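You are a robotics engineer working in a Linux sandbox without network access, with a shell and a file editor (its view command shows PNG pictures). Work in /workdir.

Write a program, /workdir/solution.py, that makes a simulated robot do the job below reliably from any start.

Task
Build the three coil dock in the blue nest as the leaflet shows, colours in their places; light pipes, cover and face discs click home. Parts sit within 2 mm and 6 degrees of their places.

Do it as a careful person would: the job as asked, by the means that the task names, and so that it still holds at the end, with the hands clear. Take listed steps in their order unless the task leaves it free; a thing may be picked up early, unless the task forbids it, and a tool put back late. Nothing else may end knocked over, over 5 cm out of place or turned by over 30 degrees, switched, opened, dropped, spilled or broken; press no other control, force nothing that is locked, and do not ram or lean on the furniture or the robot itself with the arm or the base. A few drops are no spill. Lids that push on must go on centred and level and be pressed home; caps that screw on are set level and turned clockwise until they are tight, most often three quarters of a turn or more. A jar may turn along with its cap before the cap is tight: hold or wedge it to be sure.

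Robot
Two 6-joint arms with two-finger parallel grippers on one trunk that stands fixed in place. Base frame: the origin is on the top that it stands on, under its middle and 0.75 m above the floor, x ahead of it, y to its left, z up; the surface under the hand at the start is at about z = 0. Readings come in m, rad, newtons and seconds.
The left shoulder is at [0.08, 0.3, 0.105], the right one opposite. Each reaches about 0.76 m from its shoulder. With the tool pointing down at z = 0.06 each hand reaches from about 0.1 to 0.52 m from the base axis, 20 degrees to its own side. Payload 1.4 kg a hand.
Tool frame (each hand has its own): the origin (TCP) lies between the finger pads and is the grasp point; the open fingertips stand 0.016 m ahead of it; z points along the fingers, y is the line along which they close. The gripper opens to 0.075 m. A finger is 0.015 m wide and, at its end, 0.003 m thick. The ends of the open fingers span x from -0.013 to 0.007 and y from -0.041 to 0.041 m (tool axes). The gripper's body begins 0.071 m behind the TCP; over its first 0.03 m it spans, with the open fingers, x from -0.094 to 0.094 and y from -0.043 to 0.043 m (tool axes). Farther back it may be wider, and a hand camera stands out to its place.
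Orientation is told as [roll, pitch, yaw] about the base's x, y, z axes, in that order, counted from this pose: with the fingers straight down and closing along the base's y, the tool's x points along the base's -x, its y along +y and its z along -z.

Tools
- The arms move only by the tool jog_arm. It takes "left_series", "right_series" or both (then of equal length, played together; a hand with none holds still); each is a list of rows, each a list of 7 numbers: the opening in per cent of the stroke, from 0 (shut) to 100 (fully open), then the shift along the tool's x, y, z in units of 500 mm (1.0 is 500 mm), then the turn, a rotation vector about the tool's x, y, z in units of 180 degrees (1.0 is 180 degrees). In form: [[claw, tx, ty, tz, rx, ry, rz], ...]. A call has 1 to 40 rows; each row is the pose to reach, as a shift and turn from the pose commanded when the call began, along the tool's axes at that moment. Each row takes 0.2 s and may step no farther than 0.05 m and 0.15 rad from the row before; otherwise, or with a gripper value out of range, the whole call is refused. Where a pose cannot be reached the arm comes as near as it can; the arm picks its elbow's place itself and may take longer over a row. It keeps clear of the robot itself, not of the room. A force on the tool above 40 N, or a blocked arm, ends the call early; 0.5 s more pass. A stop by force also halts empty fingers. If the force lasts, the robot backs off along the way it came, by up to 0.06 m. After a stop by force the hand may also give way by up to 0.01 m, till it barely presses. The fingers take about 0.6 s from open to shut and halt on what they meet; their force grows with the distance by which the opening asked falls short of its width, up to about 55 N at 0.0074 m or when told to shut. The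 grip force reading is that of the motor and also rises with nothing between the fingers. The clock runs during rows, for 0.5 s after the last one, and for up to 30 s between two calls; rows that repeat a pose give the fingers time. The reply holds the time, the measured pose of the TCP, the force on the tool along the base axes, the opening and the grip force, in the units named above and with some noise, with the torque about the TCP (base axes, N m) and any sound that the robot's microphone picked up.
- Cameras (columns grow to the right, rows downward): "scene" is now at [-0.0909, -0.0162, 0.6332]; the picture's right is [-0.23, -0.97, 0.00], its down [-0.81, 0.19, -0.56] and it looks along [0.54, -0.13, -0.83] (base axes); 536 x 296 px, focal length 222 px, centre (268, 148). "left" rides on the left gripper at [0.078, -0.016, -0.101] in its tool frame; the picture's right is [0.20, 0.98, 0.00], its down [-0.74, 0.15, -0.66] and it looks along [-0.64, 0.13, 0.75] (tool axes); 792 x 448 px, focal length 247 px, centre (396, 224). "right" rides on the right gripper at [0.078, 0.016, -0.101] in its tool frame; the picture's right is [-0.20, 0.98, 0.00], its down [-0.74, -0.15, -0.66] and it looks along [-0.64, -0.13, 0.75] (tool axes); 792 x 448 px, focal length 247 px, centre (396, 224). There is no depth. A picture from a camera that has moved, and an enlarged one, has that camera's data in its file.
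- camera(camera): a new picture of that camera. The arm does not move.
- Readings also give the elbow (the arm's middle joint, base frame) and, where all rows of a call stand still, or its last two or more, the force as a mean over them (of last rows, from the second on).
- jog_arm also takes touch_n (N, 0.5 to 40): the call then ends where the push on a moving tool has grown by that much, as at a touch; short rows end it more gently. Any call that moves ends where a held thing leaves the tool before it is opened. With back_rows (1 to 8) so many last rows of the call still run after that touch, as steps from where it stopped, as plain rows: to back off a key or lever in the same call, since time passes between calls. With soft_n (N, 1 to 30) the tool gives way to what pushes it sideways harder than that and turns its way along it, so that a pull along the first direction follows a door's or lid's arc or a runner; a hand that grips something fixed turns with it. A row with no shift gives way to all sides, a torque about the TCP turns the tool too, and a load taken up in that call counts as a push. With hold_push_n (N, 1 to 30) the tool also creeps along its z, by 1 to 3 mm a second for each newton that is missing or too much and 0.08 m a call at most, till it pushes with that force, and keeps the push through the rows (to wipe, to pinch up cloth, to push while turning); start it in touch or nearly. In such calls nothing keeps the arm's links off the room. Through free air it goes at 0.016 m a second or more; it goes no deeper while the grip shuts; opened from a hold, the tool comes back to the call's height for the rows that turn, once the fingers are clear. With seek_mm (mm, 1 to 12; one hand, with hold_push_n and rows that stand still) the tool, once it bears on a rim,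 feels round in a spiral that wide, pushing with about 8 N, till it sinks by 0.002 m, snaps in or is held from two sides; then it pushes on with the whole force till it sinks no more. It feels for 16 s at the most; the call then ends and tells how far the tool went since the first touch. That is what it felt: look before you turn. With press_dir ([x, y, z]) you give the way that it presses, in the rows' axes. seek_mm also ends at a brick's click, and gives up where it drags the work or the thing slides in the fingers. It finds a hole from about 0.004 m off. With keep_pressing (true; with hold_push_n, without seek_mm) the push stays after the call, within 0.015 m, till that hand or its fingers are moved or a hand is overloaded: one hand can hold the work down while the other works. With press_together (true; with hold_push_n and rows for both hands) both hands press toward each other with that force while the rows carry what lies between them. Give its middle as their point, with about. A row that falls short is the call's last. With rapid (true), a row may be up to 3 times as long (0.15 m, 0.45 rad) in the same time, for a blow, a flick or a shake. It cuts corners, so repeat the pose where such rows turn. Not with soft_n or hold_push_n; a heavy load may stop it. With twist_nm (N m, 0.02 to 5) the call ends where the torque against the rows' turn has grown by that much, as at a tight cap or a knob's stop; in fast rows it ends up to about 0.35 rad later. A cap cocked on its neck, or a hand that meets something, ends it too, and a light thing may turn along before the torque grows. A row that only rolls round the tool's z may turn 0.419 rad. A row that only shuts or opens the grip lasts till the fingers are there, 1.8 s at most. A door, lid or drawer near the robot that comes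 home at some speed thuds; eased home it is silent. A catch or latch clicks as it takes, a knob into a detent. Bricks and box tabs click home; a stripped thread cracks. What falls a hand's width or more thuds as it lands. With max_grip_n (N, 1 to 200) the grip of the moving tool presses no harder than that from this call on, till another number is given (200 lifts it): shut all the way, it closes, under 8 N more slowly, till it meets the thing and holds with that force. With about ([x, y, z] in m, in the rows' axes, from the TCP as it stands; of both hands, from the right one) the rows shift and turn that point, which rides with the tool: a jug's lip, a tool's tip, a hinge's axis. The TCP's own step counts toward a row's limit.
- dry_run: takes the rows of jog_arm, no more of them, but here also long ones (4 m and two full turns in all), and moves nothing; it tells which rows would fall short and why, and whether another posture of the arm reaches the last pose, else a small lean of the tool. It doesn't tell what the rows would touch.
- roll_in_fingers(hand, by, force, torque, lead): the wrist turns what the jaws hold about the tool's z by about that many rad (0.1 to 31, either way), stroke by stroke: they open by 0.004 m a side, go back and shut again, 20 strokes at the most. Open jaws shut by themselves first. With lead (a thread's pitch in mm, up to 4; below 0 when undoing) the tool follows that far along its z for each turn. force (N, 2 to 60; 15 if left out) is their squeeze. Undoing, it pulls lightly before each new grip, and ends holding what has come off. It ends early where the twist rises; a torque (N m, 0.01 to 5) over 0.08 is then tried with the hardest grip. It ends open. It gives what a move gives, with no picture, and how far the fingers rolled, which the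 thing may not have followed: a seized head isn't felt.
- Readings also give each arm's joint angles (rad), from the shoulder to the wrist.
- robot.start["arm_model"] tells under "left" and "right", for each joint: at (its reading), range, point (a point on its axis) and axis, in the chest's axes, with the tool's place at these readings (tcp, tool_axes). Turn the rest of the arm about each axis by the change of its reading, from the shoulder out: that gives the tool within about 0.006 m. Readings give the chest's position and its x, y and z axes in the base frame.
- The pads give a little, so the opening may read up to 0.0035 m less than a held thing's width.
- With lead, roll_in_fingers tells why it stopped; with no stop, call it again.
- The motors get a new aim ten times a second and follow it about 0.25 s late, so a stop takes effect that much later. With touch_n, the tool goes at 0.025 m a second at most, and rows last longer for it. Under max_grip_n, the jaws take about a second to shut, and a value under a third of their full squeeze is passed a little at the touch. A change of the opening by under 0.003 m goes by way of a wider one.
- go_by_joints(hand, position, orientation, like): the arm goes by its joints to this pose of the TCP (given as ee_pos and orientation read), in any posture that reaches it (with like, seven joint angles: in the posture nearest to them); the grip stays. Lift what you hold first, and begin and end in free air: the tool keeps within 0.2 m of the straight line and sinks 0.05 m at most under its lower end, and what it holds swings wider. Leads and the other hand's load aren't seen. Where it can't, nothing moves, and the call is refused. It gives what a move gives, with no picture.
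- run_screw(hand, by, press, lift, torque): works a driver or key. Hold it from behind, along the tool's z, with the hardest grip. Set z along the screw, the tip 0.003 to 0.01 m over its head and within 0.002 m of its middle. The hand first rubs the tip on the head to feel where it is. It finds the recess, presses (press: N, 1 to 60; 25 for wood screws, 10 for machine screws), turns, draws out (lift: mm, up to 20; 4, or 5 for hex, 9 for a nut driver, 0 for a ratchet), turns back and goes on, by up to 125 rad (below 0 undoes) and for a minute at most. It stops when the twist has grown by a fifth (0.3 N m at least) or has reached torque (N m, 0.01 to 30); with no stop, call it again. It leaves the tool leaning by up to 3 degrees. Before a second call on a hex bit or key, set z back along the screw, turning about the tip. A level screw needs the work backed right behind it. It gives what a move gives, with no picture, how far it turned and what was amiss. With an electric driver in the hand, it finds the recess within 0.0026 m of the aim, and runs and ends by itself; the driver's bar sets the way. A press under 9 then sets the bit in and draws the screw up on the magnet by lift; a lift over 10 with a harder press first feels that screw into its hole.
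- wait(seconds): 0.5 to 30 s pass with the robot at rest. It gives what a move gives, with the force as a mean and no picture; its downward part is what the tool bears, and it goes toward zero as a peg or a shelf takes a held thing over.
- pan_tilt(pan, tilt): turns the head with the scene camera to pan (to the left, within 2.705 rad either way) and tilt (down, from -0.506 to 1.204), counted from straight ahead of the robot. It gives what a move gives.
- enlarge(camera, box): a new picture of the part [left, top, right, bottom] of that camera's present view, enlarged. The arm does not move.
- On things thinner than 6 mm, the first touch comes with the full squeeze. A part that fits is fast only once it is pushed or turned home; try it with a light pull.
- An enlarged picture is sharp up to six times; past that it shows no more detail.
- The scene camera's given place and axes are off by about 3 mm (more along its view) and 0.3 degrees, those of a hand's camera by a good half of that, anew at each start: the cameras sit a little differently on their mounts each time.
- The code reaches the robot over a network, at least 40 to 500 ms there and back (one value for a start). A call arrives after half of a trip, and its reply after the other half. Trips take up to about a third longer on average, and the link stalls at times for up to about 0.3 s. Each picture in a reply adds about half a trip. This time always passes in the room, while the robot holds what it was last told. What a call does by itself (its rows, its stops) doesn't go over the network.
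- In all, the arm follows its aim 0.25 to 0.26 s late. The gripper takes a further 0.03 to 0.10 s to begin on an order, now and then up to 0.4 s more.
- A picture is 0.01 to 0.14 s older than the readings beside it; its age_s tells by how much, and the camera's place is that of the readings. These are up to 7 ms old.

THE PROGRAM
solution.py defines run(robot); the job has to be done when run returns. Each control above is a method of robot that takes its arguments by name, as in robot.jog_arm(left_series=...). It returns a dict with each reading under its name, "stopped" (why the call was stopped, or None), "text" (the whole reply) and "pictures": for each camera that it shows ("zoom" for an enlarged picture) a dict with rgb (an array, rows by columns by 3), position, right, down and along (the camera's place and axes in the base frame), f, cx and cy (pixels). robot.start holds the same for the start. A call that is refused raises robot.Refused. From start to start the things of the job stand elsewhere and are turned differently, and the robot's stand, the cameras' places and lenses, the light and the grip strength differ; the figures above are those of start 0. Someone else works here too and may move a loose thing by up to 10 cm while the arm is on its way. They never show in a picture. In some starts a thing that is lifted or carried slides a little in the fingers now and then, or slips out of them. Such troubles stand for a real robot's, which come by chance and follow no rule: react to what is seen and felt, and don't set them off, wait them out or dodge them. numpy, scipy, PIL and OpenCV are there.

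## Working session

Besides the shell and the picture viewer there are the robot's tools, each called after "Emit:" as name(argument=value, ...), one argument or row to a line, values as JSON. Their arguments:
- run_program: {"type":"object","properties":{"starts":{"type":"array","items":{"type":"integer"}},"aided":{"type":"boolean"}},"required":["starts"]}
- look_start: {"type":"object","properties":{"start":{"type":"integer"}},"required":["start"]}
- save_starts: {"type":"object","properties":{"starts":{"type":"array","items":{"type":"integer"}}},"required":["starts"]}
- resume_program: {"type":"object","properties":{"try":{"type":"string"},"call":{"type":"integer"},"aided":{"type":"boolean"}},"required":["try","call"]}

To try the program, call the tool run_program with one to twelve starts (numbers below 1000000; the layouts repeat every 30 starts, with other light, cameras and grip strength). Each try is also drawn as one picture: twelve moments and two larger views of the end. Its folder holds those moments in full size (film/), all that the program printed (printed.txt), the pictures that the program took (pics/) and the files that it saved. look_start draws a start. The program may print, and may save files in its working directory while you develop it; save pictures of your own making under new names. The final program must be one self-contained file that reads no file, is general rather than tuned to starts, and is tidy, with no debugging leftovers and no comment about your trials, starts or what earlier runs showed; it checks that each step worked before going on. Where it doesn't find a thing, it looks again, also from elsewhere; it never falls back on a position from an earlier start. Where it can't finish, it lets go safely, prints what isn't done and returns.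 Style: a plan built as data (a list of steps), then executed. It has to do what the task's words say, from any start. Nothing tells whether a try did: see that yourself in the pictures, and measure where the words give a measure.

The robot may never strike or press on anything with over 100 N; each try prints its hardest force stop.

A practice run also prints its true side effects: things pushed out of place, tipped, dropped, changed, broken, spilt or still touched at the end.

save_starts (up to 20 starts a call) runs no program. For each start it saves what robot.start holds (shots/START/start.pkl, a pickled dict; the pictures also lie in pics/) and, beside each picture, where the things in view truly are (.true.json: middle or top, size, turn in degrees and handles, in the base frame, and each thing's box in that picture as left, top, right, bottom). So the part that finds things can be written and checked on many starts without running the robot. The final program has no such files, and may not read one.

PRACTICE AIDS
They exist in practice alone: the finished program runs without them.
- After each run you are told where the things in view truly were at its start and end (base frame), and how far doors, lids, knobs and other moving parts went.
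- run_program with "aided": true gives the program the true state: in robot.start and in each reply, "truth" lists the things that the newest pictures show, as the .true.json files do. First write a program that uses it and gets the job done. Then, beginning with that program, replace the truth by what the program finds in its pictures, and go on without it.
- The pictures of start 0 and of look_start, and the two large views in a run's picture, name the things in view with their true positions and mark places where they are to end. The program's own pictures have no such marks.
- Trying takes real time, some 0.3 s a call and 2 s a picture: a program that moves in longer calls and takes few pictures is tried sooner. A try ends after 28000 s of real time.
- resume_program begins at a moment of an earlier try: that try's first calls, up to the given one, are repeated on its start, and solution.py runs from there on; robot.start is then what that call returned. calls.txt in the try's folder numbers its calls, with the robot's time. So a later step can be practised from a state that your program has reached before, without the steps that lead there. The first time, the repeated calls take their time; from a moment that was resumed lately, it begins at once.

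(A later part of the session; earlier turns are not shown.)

```bash
cd /workdir && cat src/70_scene.py
```

```text
# ---------------------------------------------------------------- finding and following the things

BENCH_POINTS = lattice(np.arange(0, 0.73, 0.02), np.arange(-0.8, 0.81, 0.02), [0])
HEAD_VIEWS = (0.62, 0.98), (-0.62, 0.98)
HAND_VIEWS = np.vstack([lattice([0.13], (-0.42, 0.42), [0]),
                        lattice((0.2, 0.45), (0, -0.22, 0.22, -0.44, 0.44, -0.66, 0.66), [0])])
SURE, FAIR, LIKELY = 0.84, 0.76, 0.62
DOCK_HEIGHTS = 12, 24, 36
END_FOR_END = level(4 * MM, 0, 0, np.pi)
PUSHED = spread_of(1 * DEG, 6 * DEG, 8 * MM, 2 * MM)


def fit_noise(shape, view):
    """How far a fit may be off although it lies on the edges."""
    ray = view[:3, :3].T @ view[:3, 3]
    angle = 0.25 * MM / shape.span()
    noise = spread_of(angle + 0.05 * DEG, angle, 0.1 * MM, 0.1 * MM)
    noise[3:, 3:] += np.outer(ray, ray) * (0.6 * angle + 0.002) ** 2
    return noise


def first_doubt(kind, where, eye, astray):
    """How far a thing may be from where its colours put it; one that is astray may lean on others."""
    tilt, height = {FLOOR: (8, 7), LEAFLET: (1.5, 4), NEST: (0.1, 0.3)}.get(
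        kind, (4, 4) if astray else (1.5, 5) if kind.shelf else (0.3, 0.4))
    yaw = 2.5 if kind.period == WHOLE else 12 if kind.period or kind is SINK else 0.1
    spread = spread_of(tilt * DEG, yaw * DEG, (12 if kind is LEAFLET else 2.5) * MM, 0)
    spread[1, 1] = min(spread[1, 1], (3 * DEG) ** 2) if kind.size[0] > 100 else spread[1, 1]
    ray = apply(inverse(where), eye)
    spread[3:, 3:] += np.outer(ray, ray) * (height * MM / ray[2]) ** 2
    return spread


class Scene:
    """Knows what lies where, and takes the cameras to where they can see it."""

    def __init__(self, robot):
        self.link, self.belief = Link(robot), Belief()
        self.head = Head(self.link, self.belief)
        self.arms = [Arm(self.link, self.belief, hand) for hand in HANDS]
        self.things, self.hints, self.bare, self.astray = [], [], None, set()
        self.room = Room(self.arms, self.things)
        self.wanted = Counter([NEST, LEAFLET] + [step.kind for step in PLAN])

    @property
    def dock(self):
        return self.all_of(NEST)[0]

    def all_of(self, kind):
        return [thing for thing in self.things if thing.kind is kind]

    def on_dock(self, place):
        return (np.abs(apply(inverse(self.dock.pose), place[:3, 3])[:2]) < (0.15, 0.045)).all()

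    def missing(self):
        return self.wanted - Counter(thing.kind for thing in self.things)

    def forget(self, thing):
        self.things.remove(thing)
        self.belief.forget(thing)

    def lose(self, thing):
        """A thing is not where it was thought to be: it is to be sought, round there first."""
        self.hints.append((1.0, thing.kind, thing.place[:3, 3] * (1, 1, 0)))
        self.astray.add(thing.kind)
        if thing.holder:
            thing.holder.held = None
        self.forget(thing)

    # ---- moving

    def go(self, arm, tool):
        """Takes an arm through free air to a pose; the other arm makes room first."""
        for other in self.arms:
            if other is not arm:
                self.park(other)
        joints = joints_for(arm.name, tool)
        way = None if joints is None else self.room.way(arm, joints)
        if way is None:
            self.room.spurned.append(tool)
            raise Trouble(f"the {arm.name} arm has no free way")
        arm.travel(way)

    def park(self, arm):
        if np.abs(arm.joints - PARKED).max() > 0.1:
            way = self.room.way(arm, PARKED)
            if way is None:
                raise Trouble(f"the {arm.name} arm has no free way back")
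            arm.travel(way)

    def find_bearings(self, arm):
        """A first look at the nest tells the arm how far its readings are off."""
        if not arm.oriented:
            points = apply(self.dock.pose, lattice((0, -0.08, 0.08), [0], [0]))
            tool = next((tool for point in points if (tool := self.room.lookout(arm, point)) is not None), None)
            if tool is not None:
                self.go(arm, tool)
            if tool is None or not self.sight(arm, [arm.picture()], self.dock):
                raise Trouble(f"the {arm.name} hand does not see the nest")
            arm.oriented = True

    def watch(self, point):
        """Takes the nearer hand that can do so to where it sees a point. Gives that arm, or None."""
        for arm in sorted(self.arms, key=lambda arm: np.linalg.norm(column(arm.name) - point)):
            if (tool := self.room.lookout(arm, point)) is not None:
                self.find_bearings(arm)
                self.go(arm, tool)
                return arm
        return None

    # ---- looking

    def blinds(self, eye):
        """The parts of the robot that may stand in the eye's way, as (shape, pose) pairs."""
        balls, fingers = [], []
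        for arm in self.arms:
            links = arm_balls(arm.name, arm.joints)[1]
            balls += [links[:9] * (1, 1, 1, 0.8), np.r_[column(arm.name) / (1, 1, 2), 0.04]]
            if arm is eye:
                fingers = [(finger_solids(arm.read("gripper_width") / 2 / MM), arm.tool)]
            else:
                balls += [links[9:], placed_balls(arm.tool, hand_balls(arm, STROKE))]
        return [(Balls(np.vstack(balls)), np.eye(4))] + fingers

    def fitter(self, eye, pictures, thing):
        """A fitter that knows what may stand between the eye and the thing."""
        camera = eye.camera
        solids = [(t.shape, t.place) for t in self.things if t is not thing] + self.blinds(eye)
        points = apply(thing.place, np.vstack(thing.shape.edges)[::3, :3])
        blinds = [(shape, inverse(camera) @ where) for shape, where in solids if shape.hides(
            apply(inverse(where), points), apply(inverse(where), camera[:3, 3]), 8 * MM).any()]
        return Fitter(pictures, thing.shape, blinds)

    def expect(self, eye, thing):
        """Where the eye should see a thing, the errors that bear on that, and their spread."""
        view = inverse(eye.camera) @ thing.place
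        terms = [(thing, np.eye(6))] + ([] if thing.holder else [(eye, eye.pull(thing.place))])
        return view, terms, self.belief.spread_of(terms) + fit_noise(thing.shape, view)

    def sight(self, eye, pictures, thing, doubt=None, least=0.55):
        """Fits a thing where it is expected, or else within the doubt, and learns from the fit."""
        view, terms, spread = self.expect(eye, thing)
        fitter = self.fitter(eye, pictures, thing)
        fit = fitter.locate(view, spread)
        if doubt is not None and fit.support < 0.85:
            wider = fitter.locate(view, spread + doubt)
            if wider.support > max(fit.support + 0.1, 0.72) and wider.count >= 15:
                self.belief.loosen(thing, doubt)
                fit, spread = wider, spread + doubt
        if fit.support < least or fit.count < 15:
            return None
        self.belief.learn(terms, spread, fit)
        return fit

    def look(self, arm, thing, margin, doubt=None, least=0.55):
        """Fits a thing in a picture with so much room round it; failing that, in a wider one."""
        for room in (margin, 2 * margin + 5 * MM):
            picture = arm.picture(apply(thing.place, thing.shape.corners(room)))
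            if fit := self.sight(arm, [picture], thing, doubt, least):
                return fit
        return None

    def right_way_round(self, arm, thing):
        """Whether a long part fits a picture better as it is thought to lie than end for end."""
        view, _, spread = self.expect(arm, thing)
        fitter = self.fitter(arm, [arm.picture(apply(thing.pose, thing.shape.corners(5 * MM)))], thing)
        fits = [fitter.locate(view @ ends, spread + PUSHED / 25) for ends in (np.eye(4), END_FOR_END)]
        return np.argmax([fit.count * (fit.support - 0.6) for fit in fits]) == 0

    # ---- searching

    def vacant(self, eye, kind, where):
        """Whether a thing could lie there, with no known thing in its place or in front of it."""
        middle, camera = where[:3, 3] + kind.size[2] * MM * UP, eye.camera[:3, 3]
        for thing in self.things:
            spot, origin = apply(inverse(thing.place), [middle, camera])
            reach = np.maximum(np.array(thing.kind.size[:2]) + 4, 25) * MM
            beneath = thing.kind is not LEAFLET and (np.abs(spot[:2]) < reach).all()
            if thing.shape.hides(spot[None], origin, 3 * MM)[0] or beneath and thing.kind is not NEST:
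                return False
        return True

    def places(self, eye, chart, kind):
        """Where the colours suggest a thing; one that is astray may also lie on the bench or the dock."""
        heights = {kind.shelf} | ({0, *DOCK_HEIGHTS} if kind in self.astray else set())
        for height in heights:
            places = (where for where in chart.search(kind.looks, kind.period, height * MM)
                      if self.vacant(eye, kind, where) and (height not in DOCK_HEIGHTS or self.on_dock(where)))
            yield from itertools.islice(places, 3 if kind.size[0] > 100 else 8)

    def try_out(self, eye, pictures, kind, where):
        """How well the outline of a thing of that kind fits near there, and how much of it shows."""
        thing = Thing(kind, where)
        self.belief.renew(thing, first_doubt(kind, where, eye.camera[:3, 3], kind in self.astray))
        view, _, spread = self.expect(eye, thing)
        self.belief.forget(thing)
        fit = self.fitter(eye, pictures, thing).locate(view, spread)
        shown = fit.count / len(kind.shape.samples(inverse(fit.pose)[:3, 3]))
        return fit.support - (0.2 if kind is LEAFLET else 0.4) * max(0.0, 0.85 - shown)

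    def admit(self, eye, pictures, kind, where):
        thing = Thing(kind, where)
        slide = np.diag([0, 0, 1, 1, 1, 0]) @ -eye.pull(where)
        self.belief.renew(thing, first_doubt(kind, where, eye.camera[:3, 3], kind in self.astray), [(eye, slide)])
        self.things.append(thing)
        if not self.sight(eye, pictures, thing, least=FAIR if kind.grips else LIKELY):
            self.forget(thing)

    def scan(self, eye, points):
        """Looks round the points for missing things, big ones first.

        What the head sees doubtfully, or at an unknown height, becomes a hint for the hands.
        """
        pictures = eye.tiles(points)
        if self.all_of(NEST):
            self.sight(eye, pictures, self.dock, least=0.7)
        chart = Chart(pictures, eye.camera)
        for kinds in ([NEST, LEAFLET], [FLOOR, BOARD, COVER], [k for k in self.wanted if k.size[0] < 100]):
            trials = [(self.try_out(eye, pictures, kind, where), kind, where)
                      for kind in filter(self.missing().get, kinds) for where in self.places(eye, chart, kind)]
            for merit, kind, where in sorted(trials, key=lambda trial: -trial[0]):
                if merit > LIKELY and self.missing()[kind] and self.vacant(eye, kind, where):
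                    if eye is self.head and kind.grips and (merit < SURE or kind in self.astray):
                        self.hints.append((merit, kind, where[:3, 3]))
                    elif merit > FAIR or not kind.grips:
                        self.admit(eye, pictures, kind, where)
        return chart

    def follow_hints(self, hints):
        visited = []
        for _, kind, point in hints:
            wanted = self.missing()[kind] if kind else self.missing()
            if wanted and all(np.linalg.norm(point - other) > 0.06 for other in visited):
                visited.append(point)
                if arm := self.watch(point):
                    self.scan(arm, BENCH_POINTS[np.linalg.norm(BENCH_POINTS - point, axis=1) < 0.19])

    def survey(self):
        """Seeks what is missing: round where it was lost, with the head, and with the hands again."""
        hints, self.hints = self.hints[::-1], []
        self.follow_hints(hints)
        if not self.missing():
            return
        for arm in self.arms:
            self.park(arm)
        self.bare, nudge = False, np.random.default_rng(self.link.calls).uniform(-0.04, 0.04, 2)
        for view in HEAD_VIEWS:
            self.head.turn_to(*(view + nudge))
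            self.bare = self.bare | self.scan(self.head, BENCH_POINTS).mask(Paint.BENCH)
        if not (self.all_of(NEST) and self.all_of(LEAFLET)):
            raise Trouble("the nest and its leaflet are not found")
        if len(self.room.fixtures) == 1:
            self.room.fence(*Chart.extent(self.bare))
        hints, self.hints = sorted(self.hints, key=lambda hint: -hint[0]), []
        self.follow_hints(hints + [(0, None, point) for point in HAND_VIEWS])

    def free_spots(self, kind, near):
        """Poses on bare bench with room for a part and the fingers, those near a point first."""
        length, width = np.array(kind.size[:2]) + 22
        footprint = lattice(np.linspace(-length, length, int(length / 4)), np.linspace(-width, width, 9), [4]) * MM
        yaws = np.arange(0, kind.period or 0.1, 30 * DEG)
        spots = lattice(np.arange(0.12, 0.5, 0.04), np.arange(-0.4, 0.41, 0.04), yaws)
        for x, y, yaw in spots[np.argsort(np.linalg.norm(spots[:, :2] - near[:2], axis=1), kind="stable")]:
            points = apply(level(x, y, 0, yaw), footprint)
            if (self.bare[Chart.cells(*points.T[:2])].mean() > 0.93
                    and self.room.gaps(np.c_[points, np.zeros(len(points))]).min() > 0):
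                yield level(x, y, 0, yaw)
```

```bash
cd /workdir && cat src/80_work.py; cat hooks/log.py
```

```text
# ---------------------------------------------------------------- the work

ATTEMPTS = 6
PUSHES = 3, 5, 7, 9
FLUSH = 1.5 * MM
SEATED = spread_of(0.7 * DEG, 0.7 * DEG, 0.4 * MM, 0.7 * MM)
UNSEATED = spread_of(6 * DEG, 3 * DEG, 2 * MM, 4 * MM)
SLID = np.diag(np.square([1 * DEG, 7 * DEG, 3 * DEG, 3 * MM, 0.5 * MM, 3 * MM]))


def misfit(kind, seat, place):
    """How far a part is from its seat at its worst end: sideways, and in height."""
    step = step_between(twin(seat, place, kind.period), place)
    length, width = np.array(kind.size[:2]) * MM
    return (np.linalg.norm(step[3:5]) + abs(step[2]) * length,
            abs(step[5]) + np.hypot(step[0] * width, step[1] * length))


class Builder(Scene):
    """Carries out the steps of the plan."""

    def __init__(self, robot):
        super().__init__(robot)
        self.clicking = []

    @property
    def all_clicked(self):
        """Whether every clicking part up to the present step has been heard to go home and stay."""
        return self.link.clicks >= len(self.clicking)

    # ---- taking and leaving a part

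    def see_held(self, arm, pictures=None):
        """Finds out how the part lies in the fingers; it may have slid."""
        thing = arm.held
        carry = carry_steps(thing.pose)
        doubt = carry @ SLID @ carry.T
        if not (pictures and self.sight(arm, pictures, thing, doubt)
                or self.look(arm, thing, 4 * MM, doubt) or self.look(arm, thing, 12 * MM, 5 * doubt)):
            raise Trouble(f"the {thing.kind.name} is not seen in the fingers")

    def approach(self, carry):
        """Brings the open hand over a part and looks. Tells whether it lies as the plan had it."""
        arm, thing, kind = carry.arm, carry.thing, carry.thing.kind
        self.find_bearings(arm)
        arm.opening = min(STROKE, carry.grip.width * MM + 2 * SPARE + 0.02)
        height = hover_of(thing, carry.grip)
        tool = above(carry.source, height) @ carry.grasp
        self.go(arm, tool)
        if not self.look(arm, thing, 15 * MM, PUSHED, least=0.7):
            self.lose(thing)
            raise Trouble(f"the {kind.name} is not where it was seen")
        if kind in (BOARD, COVER) and not self.right_way_round(arm, thing):
            thing.pose = thing.pose @ END_FOR_END
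            self.belief.renew(thing, PUSHED / 9)
        off = step_between(carry.source, twin(thing.pose, carry.source, kind.period))
        return np.abs(off[:3]).max() < 4 * DEG and np.abs(off[3:]).max() < 12 * MM

    def take(self, carry):
        arm, grip, thing, kind = carry.arm, carry.grip, carry.thing, carry.thing.kind
        hover, opening = hover_of(thing, grip), min(STROKE, grip.width * MM + 2 * SPARE)

        def tool_at(height):
            return above(twin(thing.pose, carry.source, kind.period), height) @ carry.grasp

        arm.opening = opening
        for height, margin in ((hover - 17 * MM, 5 * MM), (1.5 * MM if grip.push else 0, 3 * MM)):
            arm.line(tool_at(height), 5 * MM)
            if not self.look(arm, thing, margin):
                self.lose(thing)
                raise Trouble(f"the {kind.name} has moved")
        for tolerance in (1 * MM, 1.5 * MM, 1.5 * MM):
            if np.linalg.norm((arm.tool - tool_at(0))[:3, 3]) > tolerance and not grip.push:
                arm.line(tool_at(0))
        if grip.push:
            arm.line(tool_at(0), free=False, push=grip.push)
        if (arm.tool - tool_at(0))[2, 3] > 2.5 * MM:
            raise Trouble(f"the fingers do not get down beside the {kind.name}")
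        arm.set_opening(0, max_grip_n=kind.squeeze)
        if not arm.closed_on(grip):
            arm.set_opening(opening)
            self.belief.loosen(thing, PUSHED / 4)
            raise Trouble(f"the fingers did not close on the {kind.name}")
        self.attach(arm, thing, grip)
        arm.rise(hover)
        self.see_held(arm)

    def attach(self, arm, thing, grip):
        """The part now rides with the tool, centred and squared by the fingers."""
        terms = [(thing, np.eye(6)), (arm, arm.pull(thing.pose))]
        held = inverse(arm.tool) @ thing.pose
        middle = (grip.x * MM, 0, (max(grip.tips, 0) + grip.top) / 2 * MM)
        held[1, 3] -= apply(held, middle)[1]
        thing.pose, thing.holder, arm.held, arm.grip = held, arm, thing, grip
        self.belief.renew(thing, spread_of(1 * DEG, 1.5 * DEG, 0.6 * MM, 0.4 * MM), terms)

    def let_go(self, arm):
        """Opens the fingers a little and lifts them over the part."""
        thing, place = arm.held, arm.held.place
        self.belief.renew(thing, spread_of(1 * DEG, 1 * DEG, 1 * MM, 1 * MM),
                          [(thing, np.eye(6)), (arm, -arm.pull(place))])
        thing.pose, thing.holder, arm.held = place, None, None
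        arm.set_opening(arm.grip.width * MM + 8 * MM)
        arm.rise(hover_of(thing, arm.grip) - 6 * MM)

    def set_down(self, arm, tool):
        """Stands the part on the bench, about where it would be with the tool in that pose."""
        thing, height = arm.held, 20 * MM

        def tool_at(rise):
            place = tool @ thing.pose
            return level(*place[:2, 3], rise, yaw_of(place)) @ inverse(thing.pose)

        self.go(arm, tool_at(height))
        self.see_held(arm)
        arm.line(tool_at(0), 3 * MM, free=False, push=4)
        self.let_go(arm)

    def set_aside(self, arm):
        """Stands the part on a free spot of the bench that the arm can reach as it holds it."""
        thing, grasp = arm.held, inverse(arm.held.pose)
        for spot in self.free_spots(thing.kind, thing.place[:3, 3]):
            frames = [spot @ level(0, 0, 0, yaw) for yaw in np.arange(0, WHOLE, thing.kind.period or 15 * DEG)]
            costs = [self.room.stance_cost(arm, thing, above(frame, max(0, 1 - arm.grip.tips) * MM), arm.grip,
                                           grasp, 25 * MM) for frame in frames]
            if min(costs) < 4:
                return self.set_down(arm, frames[np.argmin(costs)] @ grasp)
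        raise Trouble(f"there is no room to put the {thing.kind.name} down")

    # ---- bringing a part to its seat

    def seat_of(self, step):
        return self.dock.pose @ level(step.x * MM, 0, (NEST_TOP + step.z) * MM)

    def clearance(self, step):
        """How high over its seat a part is clear of its guides and of the dock."""
        over_all = self.dock.shape.bounds[1, 2] - (NEST_TOP + step.z) * MM
        return max(step.kind.entry * MM, over_all if step.kind.size[0] > 100 else 0)

    def relay(self, thing, target, rise):
        """A carry to a spot on the bench from which a part can be brought on to the target."""
        options, tried = [], []
        for spot in self.free_spots(thing.kind, 0.6 * target[:3, 3] + 0.4 * thing.pose[:3, 3]):
            if any(np.abs(step_between(spot, other) / np.repeat([0.4, 0.06], 3)).max() < 1 for other in tried):
                continue
            tried.append(spot)
            first = self.room.carry(thing, thing.pose, spot, 25 * MM)
            onward = first and self.room.carry(thing, spot, target, rise)
            if onward:
                options.append((first.cost + onward.cost, first))
            if len(options) > 2 or len(tried) > 40:
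                break
        return min(options, key=lambda option: option[0])[1] if options else None

    def fetch(self, step):
        """Takes up a part for the step, by way of the bench if no arm can do the whole way."""
        kind, target = step.kind, above(self.seat_of(step), step.kind.drop * MM)
        rise = self.clearance(step) + 14 * MM
        if self.missing()[kind]:
            self.survey()
        things = [thing for thing in self.all_of(kind) if self.on_dock(thing.pose)] or self.all_of(kind)
        for _ in range(5):
            direct = list(filter(None, (self.room.carry(thing, thing.pose, target, rise) for thing in things)))
            carry = (min(direct, key=lambda carry: carry.cost) if direct else
                     next(filter(None, (self.relay(thing, target, rise) for thing in things)), None))
            if carry is None:
                raise Trouble(f"no {kind.name} is found that an arm can bring")
            things = [carry.thing]
            if self.approach(carry):
                self.take(carry)
                if direct:
                    return carry
                self.set_down(carry.arm, carry.target @ carry.grasp)
        raise Trouble(f"the {kind.name} does not lie still")

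    # ---- seating a part

    def see_dock(self, arm):
        """One picture of the dock, and of the part in the hand, to learn where the dock is."""
        length = np.linspace(-0.155, 0.155, 32)
        points = apply(self.dock.pose, [(x, y, 0.015) for x in length for y in (-0.045, 0.045)])
        local = apply(inverse(arm.camera), points)
        shown = (local[:, 2] > 0.05) & (np.abs(local[:, :2]) < local[:, 2:] * (0.95, 0.55)).all(1)
        hidden = arm.held and arm.held.kind.size[0] > 100
        for _ in range(2):
            pictures = [arm.picture(None if hidden else np.vstack([points[shown], arm.tool[:3, 3]]))]
            if self.sight(arm, pictures, self.dock):
                return pictures
        raise Trouble("the dock is not seen clearly")

    def insert(self, step, carry):
        """Lines the part up over its seat and lowers it in. Tells whether it went all the way."""
        arm, thing, kind = carry.arm, carry.thing, step.kind
        clear, drop = self.clearance(step), kind.drop * MM

        def seat():
            return twin(self.seat_of(step), carry.target @ carry.grasp @ thing.pose, kind.period)

        def tool_at(height):
            return above(seat(), height) @ inverse(thing.pose)

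        def look():
            self.see_held(arm, self.see_dock(arm))
            return misfit(kind, seat(), thing.place)

        if thing.place[2, 3] > seat()[2, 3] + clear + 8 * MM or not self.on_dock(thing.place):
            if kind is COVER:
                self.peep(arm, tool_at(clear + 14 * MM))
            self.go(arm, tool_at(clear + 14 * MM))
            look()
        arm.line(tool_at(clear + 4 * MM), 4 * MM)
        for turn_of in range(5):
            if look()[0] < 0.6 * MM + 0.002 * kind.size[0] * MM and (turn_of or clear <= kind.entry * MM):
                break
            arm.line(tool_at((kind.entry + 3) * MM), 4 * MM)
        depth, clicks = max(drop, (kind.entry - 5) * MM), self.link.clicks
        arm.line(tool_at(depth), 2 * MM, free=False)
        if depth > drop + 3 * MM and look()[1] > depth + 2.5 * MM:
            return False
        for push in PUSHES if kind.spots else [0 if drop else 3]:
            if self.link.clicks <= clicks:
                arm.line(tool_at(drop), 3 * MM, free=False, push=push)
        return self.link.clicks > clicks or look()[1] < drop + (4 if kind.spots else 2.2) * MM

    def peep(self, arm, tool):
        """Stops beside the dock on the way in, while the part in the hand does not yet hide it."""
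        for side in sorted((-1, 1), key=lambda side: side * tool[:3, 1] @ self.dock.pose[:3, 1] * SIDE[arm.name]):
            beside = shifted(tool, side * 0.06 * self.dock.pose[:3, 1])
            if self.room.reach(arm, beside) is not None:
                self.go(arm, beside)
                self.see_dock(arm)
                return

    def press(self, step, x):
        """Presses lightly with the shut fingers on a spot of a part in the dock, until it clicks."""
        kind, seat = step.kind, self.seat_of(step)
        thing = next((thing for thing in self.all_of(kind) if self.on_dock(thing.pose)), Thing(kind, seat))
        grip, options = Grip(0, kind.size[2], kind.size[2] + 0.5, x), []
        for arm, pitch, yaw in itertools.product(self.arms, PITCHES[:7], np.arange(0, WHOLE, 30 * DEG)):
            grasp = grasp_pose(grip, yaw, pitch)
            options.append((self.room.stance_cost(arm, thing, seat, grip, grasp, 25 * MM) + 5 * pitch ** 2
                            + 0.5 * np.linalg.norm(arm.tool[:3, 3] - seat[:3, 3]), arm, grasp))
        cost, arm, grasp = min(options, key=lambda option: option[0])
        if cost < np.inf:
            self.find_bearings(arm)
            arm.opening = 0
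            self.go(arm, above(seat, 15 * MM) @ grasp)
            self.see_dock(arm)
            arm.line(above(self.seat_of(step), 4 * MM) @ grasp, 4 * MM)
            for push in PUSHES:
                if not self.all_clicked:
                    arm.line(self.seat_of(step) @ grasp, 2 * MM, free=False, push=push)
            arm.rise(25 * MM)

    def secure(self, step, thing):
        """While a click is owing, presses on the clicking parts, the newest first."""
        for earlier in 2 * self.clicking[::-1]:
            for x in earlier.kind.spots:
                if not self.all_clicked:
                    self.press(earlier, x)
        if not self.all_clicked:
            arm = self.watch(thing.pose[:3, 3])
            if step.kind.spots and not (arm and self.check(arm, step, thing) < FLUSH):
                raise Trouble(f"the {step.kind.name} has not clicked home")
            print(f"A click was not heard with the {step.kind.name}, though all was pressed again.")
            self.link.clicks = len(self.clicking)

    def check(self, arm, step, thing, least=0.55):
        """Makes sure by eye that the part lies in its seat. Gives how high it stands."""
        kind = thing.kind
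        thing.pose = twin(self.seat_of(step), thing.pose, kind.period)
        self.belief.renew(thing, SEATED, [(self.dock, carry_steps(inverse(self.dock.pose) @ thing.pose))])
        self.see_dock(arm)
        if not self.look(arm, thing, 5 * MM, UNSEATED, least):
            self.lose(thing)
            raise Trouble(f"the {kind.name} is not seen in its place")
        aside, high = misfit(kind, self.seat_of(step), thing.pose)
        if not (kind.spots and self.all_clicked) and (aside > 2 * MM or high > (4 if kind.spots else 3) * MM):
            raise Trouble(f"the {kind.name} does not sit right")
        return high

    def review(self, step):
        """After trouble at the dock: the part, if a fresh look finds it in its seat after all."""
        kind, seat = step.kind, self.seat_of(step)
        things = [thing for thing in self.all_of(kind) if misfit(kind, seat, thing.pose)[0] < 0.02]
        lost = any(k is kind and np.linalg.norm(point - seat[:3, 3]) < 0.08 for _, k, point in self.hints)
        if not (things or lost) or not (arm := self.watch(seat[:3, 3])):
            return None
        if not things:
            things = [Thing(kind, seat)]
            self.things += things
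        try:
            high = self.check(arm, step, things[0], FAIR)
        except Trouble:
            return None
        return things[0] if high < FLUSH or self.all_clicked else None

    def place(self, step):
        carry = self.fetch(step)
        if not any(self.insert(step, carry) for _ in range(4)):
            raise Trouble(f"the {step.kind.name} does not go in")
        self.let_go(carry.arm)
        self.check(carry.arm, step, carry.thing)
        return carry.thing

    def fit(self, step):
        """Does one step of the plan. The part then counts as a piece of the dock."""
        self.clicking = [earlier for earlier in PLAN[:PLAN.index(step) + 1] if earlier.kind.spots]
        thing = self.review(step) or self.place(step)
        for arm in self.arms:
            if (lacking := self.dock.shape.bounds[1, 2] + 0.025 - arm.tool[2, 3]) > 0:
                arm.rise(lacking)
        self.secure(step, thing)
        self.forget(thing)
        self.wanted[step.kind] -= 1
        self.dock.shape.add(thing.shape, step.x, NEST_TOP + step.z, edges=step.kind is not SINK)

    # ---- going through the plan

    def recover(self):
        """After some trouble, gets both hands clear and empty."""
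        for arm in self.arms:
            if arm.held and not (arm.set_opening(0) and arm.closed_on(arm.grip)):
                self.lose(arm.held)
            if arm.tool[2, 3] < 0.12:
                self.room.spurned.append(arm.tool)
                arm.rise(30 * MM)
            if arm.held:
                self.set_aside(arm)

    def persist(self, job, *arguments):
        """Does a job, beginning it again after any trouble."""
        for attempt in range(ATTEMPTS):
            try:
                if attempt:
                    self.recover()
                return job(*arguments)
            except Trouble as trouble:
                print(f"Trouble: {trouble}.")
        raise Trouble(f"gave up after {ATTEMPTS} attempts")

    def prepare(self):
        for arm in self.arms:
            if not arm.calibrated and not arm.calibrate():
                raise Trouble(f"the {arm.name} hand's camera does not see its fingers")
        self.survey()
        self.dock.shape = nest_shape()

    def withdraw(self):
        self.recover()
        for arm in self.arms:
            self.park(arm)


def run(robot):
    builder, done = Builder(robot), 0
    try:
        builder.persist(builder.prepare)
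        for step in PLAN:
            builder.persist(builder.fit, step)
            done += 1
    except Trouble as trouble:
        print(f"Stopped: {trouble}.")
    try:
        builder.persist(builder.withdraw)
    except Trouble:
        print("The hands could not be withdrawn.")
    left = ", ".join(step.kind.name for step in PLAN[done:])
    print(f"Not fitted: {left}." if left else "The dock is built.")


# ======================= development hooks (not part of the final program)
import pickle, time, os, traceback, json
np.set_printoptions(precision=2, suppress=True, linewidth=220)
LOG = open("log.txt", "w", buffering=1); os.makedirs("ov", exist_ok=True); T0 = time.time()
class D: calls = 0; n = 0; B = None; last_truth = []; fits = []; scans = 0
def log(*a): print("[%d %.0fs]" % (D.calls, time.time() - T0), *a, file=LOG)
def fmt(s): return "r(%.1f %.1f %.1f) t(%.1f %.1f %.1f)" % (*(s[:3] / DEG), *(s[3:] / MM))
def raw(p): return dict(png=cv2.imencode(".jpg", p.rgb, [cv2.IMWRITE_JPEG_QUALITY, 97])[1], f=p.f, c=p.centre, pose=p.pose)
def wrap(cls):
    def deco(f):
        old = getattr(cls, f.__name__); setattr(cls, f.__name__, lambda *a, **k: f(old, *a, **k))
    return deco
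def print(*a, _p=print, **k):
    if k: _p(*a, **k)
    else: _p(*a); log("PRINT", *a)
@wrap(Link)
def call(old, self, control, **k):
    r = old(self, control, **k); D.calls += 1
    if D.calls > 1400: raise SystemError("too long")
    if "truth" in r and r["truth"]: D.last_truth = r["truth"]["things"] if isinstance(r["truth"], dict) else r["truth"]
    extra = [l for l in r["text"].split("\n") if not l.startswith(("time_s", "left_", "right_", "chest", "head pan", "left joints", "right joints", "taken")) and "times; it has" not in l and "stops so far" not in l and l.strip()]
    if extra or r.get("stopped"): log("  !!", control, r.get("stopped"), extra)
    return r
def overlay(fitter, where):
    seen = list(fitter.seen(where)); p, rows = max(seen, key=lambda s: len(s[1])) if seen else (fitter.pictures[0], np.zeros((0, 12)))
    im = (255 * (p.rgb / 255.) ** .7).astype("uint8").copy()
    for u, v in p.project(apply(where, rows[:, :3])):
        cv2.circle(im, (int((u - .5) * 16), int((v - .5) * 16)), 14, (255, 0, 0), -1, cv2.LINE_AA, 4)
    return im, p
@wrap(Fitter)
def locate(old, self, guess, spread):
    f = old(self, guess, spread); D.fits.append((self, guess, spread, f)); return f
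@wrap(Scene)
def sight(old, self, eye, pictures, thing, *a, **k):
    D.fits = []; D.B = self; t = time.process_time(); r = old(self, eye, pictures, thing, *a, **k); D.n += 1
    F, g, sp, f = D.fits[-1] if r is None or r is D.fits[-1][3] else D.fits[0]
    log("  see#%d" % D.n, eye.name, thing.kind.name, "HELD" if thing.holder else "", "OK" if r else "FAIL", " ".join("%.2f" % x[3].support for x in D.fits), "n=%d" % f.count, fmt(f.step), "cpu %.1f" % (time.process_time() - t))
    im, p = overlay(F, f.pose); D.fits = []
    cv2.imwrite("ov/%03d.jpg" % D.n, im[..., ::-1], [cv2.IMWRITE_JPEG_QUALITY, 85])
    plain = lambda x: tuple(plain(y) for y in x) if isinstance(x, tuple) else [plain(y) for y in x] if isinstance(x, list) else x
    pickle.dump(dict(kind=thing.kind.name, held=bool(thing.holder), pics=[raw(p)], guess=g, spread=sp, pose=f.pose, support=f.support, eye=eye.name, camera=eye.camera,
                     blinds=[(s.rows if isinstance(s, Balls) else plain(s.solids), w) for s, w in F.blinds], tool=inverse(eye.mount) if eye is not self.head else None), open("ov/%03d.pkl" % D.n, "wb"))
    return r
@wrap(Scene)
def try_out(old, self, eye, pictures, kind, where):
    m = old(self, eye, pictures, kind, where); D.fits = []
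    if m > .55: log("  try", eye.name, kind.name, np.round(where[:2, 3], 3), "yaw %.0f" % (yaw_of(where) / DEG), "%.2f" % m)
    return m
@wrap(Eye)
def tiles(old, self, points):
    r = old(self, points); D.scans += 1; pickle.dump(dict(eye=self.name, camera=self.camera, pics=[raw(p) for p in r]), open("scan%d.pkl" % D.scans, "wb")); log("SCAN", D.scans, self.name, len(r)); return r
@wrap(Scene)
def survey(old, self):
    old(self); log("SURVEYED missing", [k.name for k in self.missing().elements()])
    D.vain = getattr(D, "vain", 0) + bool(self.missing())
    if D.vain > 2: raise SystemError("search in vain")
    if D.scans < 12: log("  things", [(t.kind.name[:7], *np.round(t.pose[:2, 3], 2).tolist()) for t in self.things])
@wrap(Arm)
def follow(old, self, path, push=0.0, free=True, **k):
    before = self.motors; r = old(self, path, push, free, **k)
    goal = forward(self.name, path[-1]); e = self.tool[:3, 3] - goal[:3, 3]
    F = r.get(self.name + "_mean force", r[self.name + "_ft_force"])
    log("  move", self.name, "n=%d" % len(path), "push %g" % push if push else "", "at", np.round(self.tool[:3, 3] / MM, 1), "err", np.round(e / MM, 1), "dq", np.round((self.joints - path[-1]) * 1e3).astype(int), "F", np.round(F, 0), "w %.1f" % (self.read("gripper_width") / MM))
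    return r
@wrap(Arm)
def set_opening(old, self, o, **k):
    r = old(self, o, **k); log("  grip", self.name, "%.1f -> %.1f" % (o / MM, self.read("gripper_width") / MM), "N", self.read("finger_force")); return r
@wrap(Builder)
def approach(old, self, c):
    t = c.source @ c.grasp; u = c.target @ c.grasp
    log("TAKE", c.thing.kind.name, c.thing.pose[:3, 3].round(3).tolist(), "tilt %.0f" % (angle_between(c.source[:3, 2], UP) / DEG), "to", c.target[:3, 3].round(3).tolist(), c.arm.name, "cost %.1f" % c.cost, "pitch %.0f" % (np.arcsin(-c.grasp[2, 0]) / DEG), "yaw %.0f -> %.0f" % (yaw_of(t @ pose(TOOL_DOWN)) / DEG, yaw_of(u @ pose(TOOL_DOWN)) / DEG))
    return old(self, c)
@wrap(Builder)
def insert(old, self, step, c):
    r = old(self, step, c); log("INSERT", step.kind.name, r, "clicks %d/%d" % (self.link.clicks, len(self.clicking)), fmt(step_between(twin(self.seat_of(step), c.thing.place, step.kind.period), c.thing.place))); return r
@wrap(Builder)
def check(old, self, arm, step, thing, *a):
    try: return old(self, arm, step, thing, *a)
    finally: log("CHECK", thing.kind.name, fmt(step_between(twin(self.seat_of(step), thing.pose, thing.kind.period), thing.pose)))
@wrap(Builder)
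def press(old, self, step, x): log("PRESS", step.kind.name, step.x, x); return old(self, step, x)
@wrap(Builder)
def set_down(old, self, *a): log("SETDOWN"); return old(self, *a)
_run = run
def run(robot):
    try: _run(robot)
    except Exception: log(traceback.format_exc()); print("CRASH")
    log("END cpu %.0f" % time.process_time())
```

```bash
cd /workdir && cat dev.py ed.py sum.py seg.sh ov.py stats.py; cat /tmp/map.py /tmp/m2.py /tmp/s2.py; ls; ls runs | tr '\n' ' '
```

```text
import glob,pickle,sys,time
for _f in sorted(glob.glob('/workdir/src/*.py')): exec(compile(open(_f).read(),_f,'exec'))
sys.path.insert(0,'/workdir')
from tile import tile
np.set_printoptions(precision=3,suppress=True,linewidth=200)
def overlay(fitter,where,gamma=0.7,only=None):
    out=[]
    seen={id(p):r for p,r in fitter.seen(where)}
    for p in fitter.pictures:
        if only is not None and not only(p): continue
        im=(255*(p.rgb/255.)**gamma).astype('uint8').copy()
        if id(p) in seen:
            for u,v in p.project(apply(where,seen[id(p)][:,:3])):
                cv2.circle(im,(int((u-.5)*16),int((v-.5)*16)),14,(255,0,0),-1,cv2.LINE_AA,4)
        out.append(im)
    return out
def rectify(pics,where,x0,x1,y0,y1,z,ppm=5,gamma=0.7):
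    X,Y=np.meshgrid(np.arange(x0,x1,1/ppm),np.arange(y1,y0,-1/ppm)); P=apply(where,np.stack([X,Y,X*0+z],-1)*MM)
    out=np.zeros(X.shape+(3,))
    for p in sorted(pics,key=lambda p:p.f):
        px=p.project(P); m=p.inside(px,1); out[m]=p.colours(px)[m]
    out=(255*(out/255)**gamma).astype('uint8')
    for x in range(int(np.ceil(x0/10))*10,int(x1),10):
        u=int((x-x0)*ppm); cv2.line(out,(u,0),(u,6),(255,255,0)); 
        if x%20==0: cv2.putText(out,str(x),(u-10,18),0,0.35,(255,255,0))
    for y in range(int(np.ceil(y0/10))*10,int(y1),10):
        v=int((y1-y)*ppm); cv2.line(out,(0,v),(6,v),(255,255,0)); cv2.putText(out,str(y),(8,v+4),0,0.35,(255,255,0))
    return out
def shape_fit(make,params,views,free,reach=(1.0,0.6,0.4,0.3,0.2,0.2,0.2),sig=2.0):
    """views: list of [pictures, where, blinds]; joint fit of poses and shape params"""
    params=dict(params); p0=dict(params); n=len(free)
    for w in reach:
        A=np.eye(n)/sig**2; b=np.array([(p0[k]-params[k])/sig**2 for k in free]); keep=[]
        for v in views:
            pics,where,bl=v; sh=make(**params); F=Fitter(pics,sh,bl); eye=inverse(where)[:3,3]
            def allrows(s):
                s.hides=lambda pts,e,grow=0:np.zeros(len(pts),bool); s.edges=[e*np.r_[np.ones(12),0] for e in s.edges]; return s.samples(eye)
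            base=allrows(make(**params)); D=[]
            for k in free:
                r=allrows(make(**{**params,k:params[k]+1e-6})); 
                if len(r)!=len(base): r=allrows(make(**{**params,k:params[k]-1e-6})); D.append((base[:,:3]-r[:,:3])/1e-6)
                else: D.append((r[:,:3]-base[:,:3])/1e-6)
            D=np.array(D); index={tuple(r):i for i,r in enumerate(base)}
            Hh=np.zeros((6+n,6+n)); g=np.zeros(6+n)
            for pic,rows,pull,miss,trust,sigma in F.matches(where,w*MM):
                i=[index[tuple(r)] for r in rows]
                J=np.c_[pull,np.einsum('knj,nj->nk',D[:,i],pull[:,3:])]; wt=trust/(sigma+.5)**2
                Hh+=(J*wt[:,None]).T@J; g+=J.T@(wt*miss)
            Hp=Hh[:6,:6]+np.linalg.inv(spread_of(.03,.03,.005,.005)); K=np.linalg.solve(Hp,np.c_[Hh[:6,6:],g[:6]])
            A+=Hh[6:,6:]-Hh[6:,:6]@K[:,:n]; b+=g[6:]-Hh[6:,:6]@K[:,n]; keep.append(K)
        d=np.linalg.solve(A,b)
        for k,x in zip(free,d): params[k]+=x
        for v,K in zip(views,keep): v[1]=moved(v[1],K[:,n]-K[:,:n]@d)
    sd=np.sqrt(np.diag(np.linalg.inv(A)))
    print(' '.join('%s=%.2f(%.2f)'%(k,params[k],s) for k,s in zip(free,sd)))
    return params
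def pics_of(s): return [Picture(s['full'])]+[Picture(z) for z in s['zoom']]
def unraw(d):
    T=d['pose']; return Picture(dict(rgb=cv2.imdecode(d['png'],1),f=d['f'],cx=d['c'][0],cy=d['c'][1],right=T[:3,0],down=T[:3,1],along=T[:3,2],position=T[:3,3]))
def save(im,name='a'): cv2.imwrite('/workdir/view/%s.png'%name,np.clip(im,0,255).astype('uint8')[...,::-1])
KINDS = {"dock floor": FLOOR, "green circuit board": BOARD, "small fan": FAN, "light pipe": PIPE, "finned heat sink": SINK, "ferrite disc": FERRITE, "blue rimmed coil": COILS[0], "yellow rimmed coil": COILS[1], "red rimmed coil": COILS[2], "white dock cover": COVER, "black face disc": FACES[0], "grey face disc": FACES[1], "pink face disc": FACES[2]}
def truth_things(T):
    out=[]
    for t in T:
        k=KINDS.get(t['name'])
        if k: out.append((k,level(*t["centre"][:2], t["centre"][2] - .016 if k is FLOOR else t["foot_top_z"][0], t["yaw"] * DEG),t['tilt']))
    f=[w[:3,3] for k,w,_ in out if k is FERRITE]
    if len(f)==3: out.append((NEST,level(f[0][0]+.063,max(p[1] for p in f)+.235,0,-90*DEG),0))
    return out
def surveys():
    for f in sorted(glob.glob('/workdir/runs/*/survey.pkl')): yield f.split('/')[-2],pickle.load(open(f,'rb'))
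def sightings(pattern='011*',kind=None):
    for f in sorted(glob.glob('/workdir/runs/%s/ov/*.pkl'%pattern)):
        d=pickle.load(open(f,'rb'))
        if kind and not d['kind'].endswith(kind): continue
        d['name']=f.split('/')[-3].replace('_start','_')+':'+f[-7:-4]; d['pictures']=[unraw(p) for p in d['pics']]; B=[]
        for b in d['blinds']:
            s=Shape()
            if isinstance(b[0],np.ndarray): s=Balls(b[0])
            else: s.solids=[Hull(h,[]) for h in b[0]]+[Drum(x[:2],*x[2:]) for x in b[1]] if len(b)==3 else [Hull(x[0],[Drum(*h) for h in x[1]]) if len(x)==2 else Drum(*x) for x in b[0]]
            B.append((s,b[-1]))
        d['blinds']=B; yield d
def edit(p,*pairs):
    p='/workdir/'+p; s=open(p).read()
    for a,b in pairs:
        if isinstance(a,tuple):
            i=s.index(a[0]); j=s.index(a[1],i) if a[1] else len(s); s=s[:i]+b+s[j:]
        else:
            assert a in s,(p,a)
            s=s.replace(a,b)
    open(p,'w').write(s)
import sys,glob,re
# sum.py run [starts]: troubles and oddities per try
for f in sorted(glob.glob('/workdir/runs/%s_start*/log.txt'%sys.argv[1]),key=lambda f:int(f.split('start')[1].split('/')[0])):
    s=f.split('start')[1].split('/')[0]
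    if len(sys.argv)>2 and s not in sys.argv[2:]: continue
    print('==',s); last=''
    for l in open(f):
        l=re.sub(r'^\[(\d+) \d+s\] *',r'\1 ',l.strip())
        if 'stops so far' in l:
            l=re.sub(r",? ?'[^']*stops so far[^']*'",'',l)
            if l.endswith('None []'): continue
        if ' TAKE ' in l: last=l
        if re.search(r"PRINT|PRESS|SETDOWN|INSERT .* False|SURVEYED missing \['|Error|END",l) or ('!!' in l and "['heard: snap']" not in l): print('  ',l[:150])
#!/bin/bash
# seg.sh run_start from to
awk -v a=$2 -v b=$3 '{n=substr($1,2)+0} n>=a&&n<=b' /workdir/runs/${1/_/_start}/log.txt | grep -v "stops so far.*None\|None \['stops so far\|  try " | sed -E 's/^\[([0-9]+) [0-9]+s\] */\1 /; s/ cpu.*//; s/ dq \[[^]]*\]//; s/  +/ /g' | cut -c1-${4:-150}
import sys
from tile import tile
# ov.py cols scale run:n ...
F=[]
for a in sys.argv[3:]:
    r,ns=a.split(':'); r=r.replace('_','_start')
    F+=['/workdir/runs/%s/ov/%03d.jpg'%(r,int(n)) for n in ns.split(',')]
tile(F,cols=int(sys.argv[1]),scale=float(sys.argv[2]))
import sys,glob,re,numpy as np,collections
np.set_printoptions(precision=1,suppress=True,linewidth=200)
S=collections.defaultdict(list)
for f in [f for r in sys.argv[1:] for f in glob.glob('/workdir/runs/%s_start*/log.txt'%r)]:
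    for l in open(f):
        m=re.search(r'(CHECK|INSERT) (.*?) (True clicks \S+ )?r\((.*)\) t\((.*)\)',l)
        if m and 'False' not in l: S[m[1],m[2].split()[-1]].append([float(x) for x in (m[4]+' '+m[5]).split()])
for k in sorted(S):
    a=np.array(S[k]); tilt=np.hypot(a[:,0],a[:,1]); side=np.hypot(a[:,3],a[:,4])
    print('%-6s %-8s n=%3d'%(*k,len(a)),'z',np.percentile(a[:,5],[0,10,50,90,100]),'tilt',np.percentile(tilt,[50,90,100]),'side',np.percentile(side,[50,90,100]),'yaw',np.abs(a[:,2]).max())
exec(open('/workdir/dev.py').read())
class R:
    class Refused(Exception): pass
R.start=pickle.load(open('/workdir/shots/9/start.pkl','rb')); B=Builder(R)
arm=B.arms[0]
def best(kind,x,y,yaw=0):
    t=Thing(kind,level(x,y,0,yaw)); B.things.append(t); b=(np.inf,0)
    for pitch in PITCHES:
        for grip in kind.grips[-1:]:
            base=2.5*(pitch/.5)**2
            if base>b[0]: continue
            for a in np.arange(0,WHOLE-.01,grip.period or 15*DEG):
                b=min(b,(base+B.room.stance_cost(arm,t,t.pose,grip,grasp_pose(grip,a,pitch),hover_of(t,grip)),pitch))
    B.things.remove(t); return b
if __name__=='__main__':
  for kind in (PIPE,SINK,FACES[0],FAN):
    print(kind.name)
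    for y in np.arange(.3,.481,.03):
        print('%.2f'%y,*['%9s'%('%.1f/%d'%(c,round(p/DEG)) if c<99 else '-') for x in np.r_[.0,.03,.06,.09,.105,.12,.135,.15,.17] for c,p in [best(kind,x,y,.3)]],flush=True)
    print('far',*['%.2f:%s'%(r,'%.1f/%d'%(c,round(p/DEG)) if c<99 else '-') for r in np.arange(.52,.68,.02) for c,p in [best(kind,.06+r,.3,.3)]])
__name__='x'
exec(open('/tmp/map.py').read())
def probe(kind,x,y):
    t=Thing(kind,level(x,y)); out=[]
    for pitch in np.radians([0,-8,-15,-22,-30,-38,-45,-52,-60,15,22,30,38,45]):
        b=(-99,0,0,0)
        for a in np.arange(0,WHOLE,7.5*DEG):
            tool=t.pose@grasp_pose(kind.grips[-1],a,pitch); q=B.room.reach(arm,tool)
            if q is None: continue
            b=max(b,(guard_gap(arm,q)/MM,a/DEG,B.room.body_gap(arm,[q],hand_balls(arm,.02)[50:])/MM,np.linalg.norm(apply(tool,-WRIST_TO_TOOL)[:2]-column('left')[:2])/MM))
        out.append('%d:%.0f(y%.0f b%.0f)'%(round(pitch/DEG),*b[:3]))
    print(x,y,*out)
for x,y in((.133,.336),(.123,.339),(.125,.3),(.135,.3),(.12,.37),(.07,.41)): probe(PIPE,x,y)
exec(open('/workdir/dev.py').read())
class R:
    class Refused(Exception): pass
import resource
for name,S in surveys():
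    if len(sys.argv)>1 and name[-2:] not in sys.argv[1:]: continue
    R.start=pickle.load(open('/workdir/shots/%d/start.pkl'%(int(name[-2:])%30),'rb')); B=Scene(R); B.link.reading=S['reading']; T=truth_things(S['truth']); t0=time.time()
    def match(k,w): return [i for i,(kk,ww,_) in enumerate(T) if kk is k and np.linalg.norm(ww[:2,3]-w[:2,3])<.025 and (not k.period or abs(wrapped(yaw_of(ww)-yaw_of(w),k.period))<.4)]
    for v in S['views']:
        pics=[unraw(t) for t in v['tiles']]; B.head.told=pics[0].pose; B.belief.loosen(B.head, spread_of(0.1 * DEG, 0.1 * DEG, 0.5 * MM, 0.5 * MM)); B.head.tiles=lambda p:pics; B.blinds=lambda e:[]; B.scan(B.head,None)
    E=[np.linalg.norm(t.pose[:2,3]-T[m[0]][1][:2,3])/MM for t in B.things for m in [match(t.kind,t.pose)] if m]
    print(name[-2:],'%.0fs'%(time.time()-t0),'miss',[k.name for k in B.missing().elements()],'unk',[(t.kind.name,t.pose[:2,3].round(2).tolist()) for t in B.things if not match(t.kind,t.pose) and t.kind is not LEAFLET and any(k is t.kind for k,_,_ in T)],'err %.1f %.1f'%(np.median(E),max(E)),
      'hints',[(round(float(m),2),k.name,p[:2].round(2).tolist()) for m,k,p in B.hints if B.missing()[k]])
print('peak MB',resource.getrusage(resource.RUSAGE_SELF).ru_maxrss/1024)
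__pycache__
build.sh
dev.py
ed.py
exp
hooks
ov.py
pics
runs
seg.sh
shots
solution.py
src
start0
stats.py
sum.py
tile.py
view
002_start1 004_start0 005_start10 006_start10 007_start10 008_start20 009_start2 009_start20 009_start27 010_start2 010_start20 011_start14 011_start20 011_start25 012_start30 012_start31 012_start32 012_start33 012_start34 012_start35 012_start36 012_start37 012_start38 012_start39 012_start40 012_start41 013_start50 013_start60 013_start62 013_start67 014_start100 014_start101 014_start102 014_start103 014_start91 014_start93 014_start94 014_start95 014_start96 014_start97 014_start98 014_start99 015_start103 016_start103 017_start103 018_start103 019_start103 020_start100 020_start101 020_start102 020_start91 020_start94 020_start95 020_start96 020_start97 020_start98 020_start99 021_start0 022_start0 022_start1 022_start2 
```

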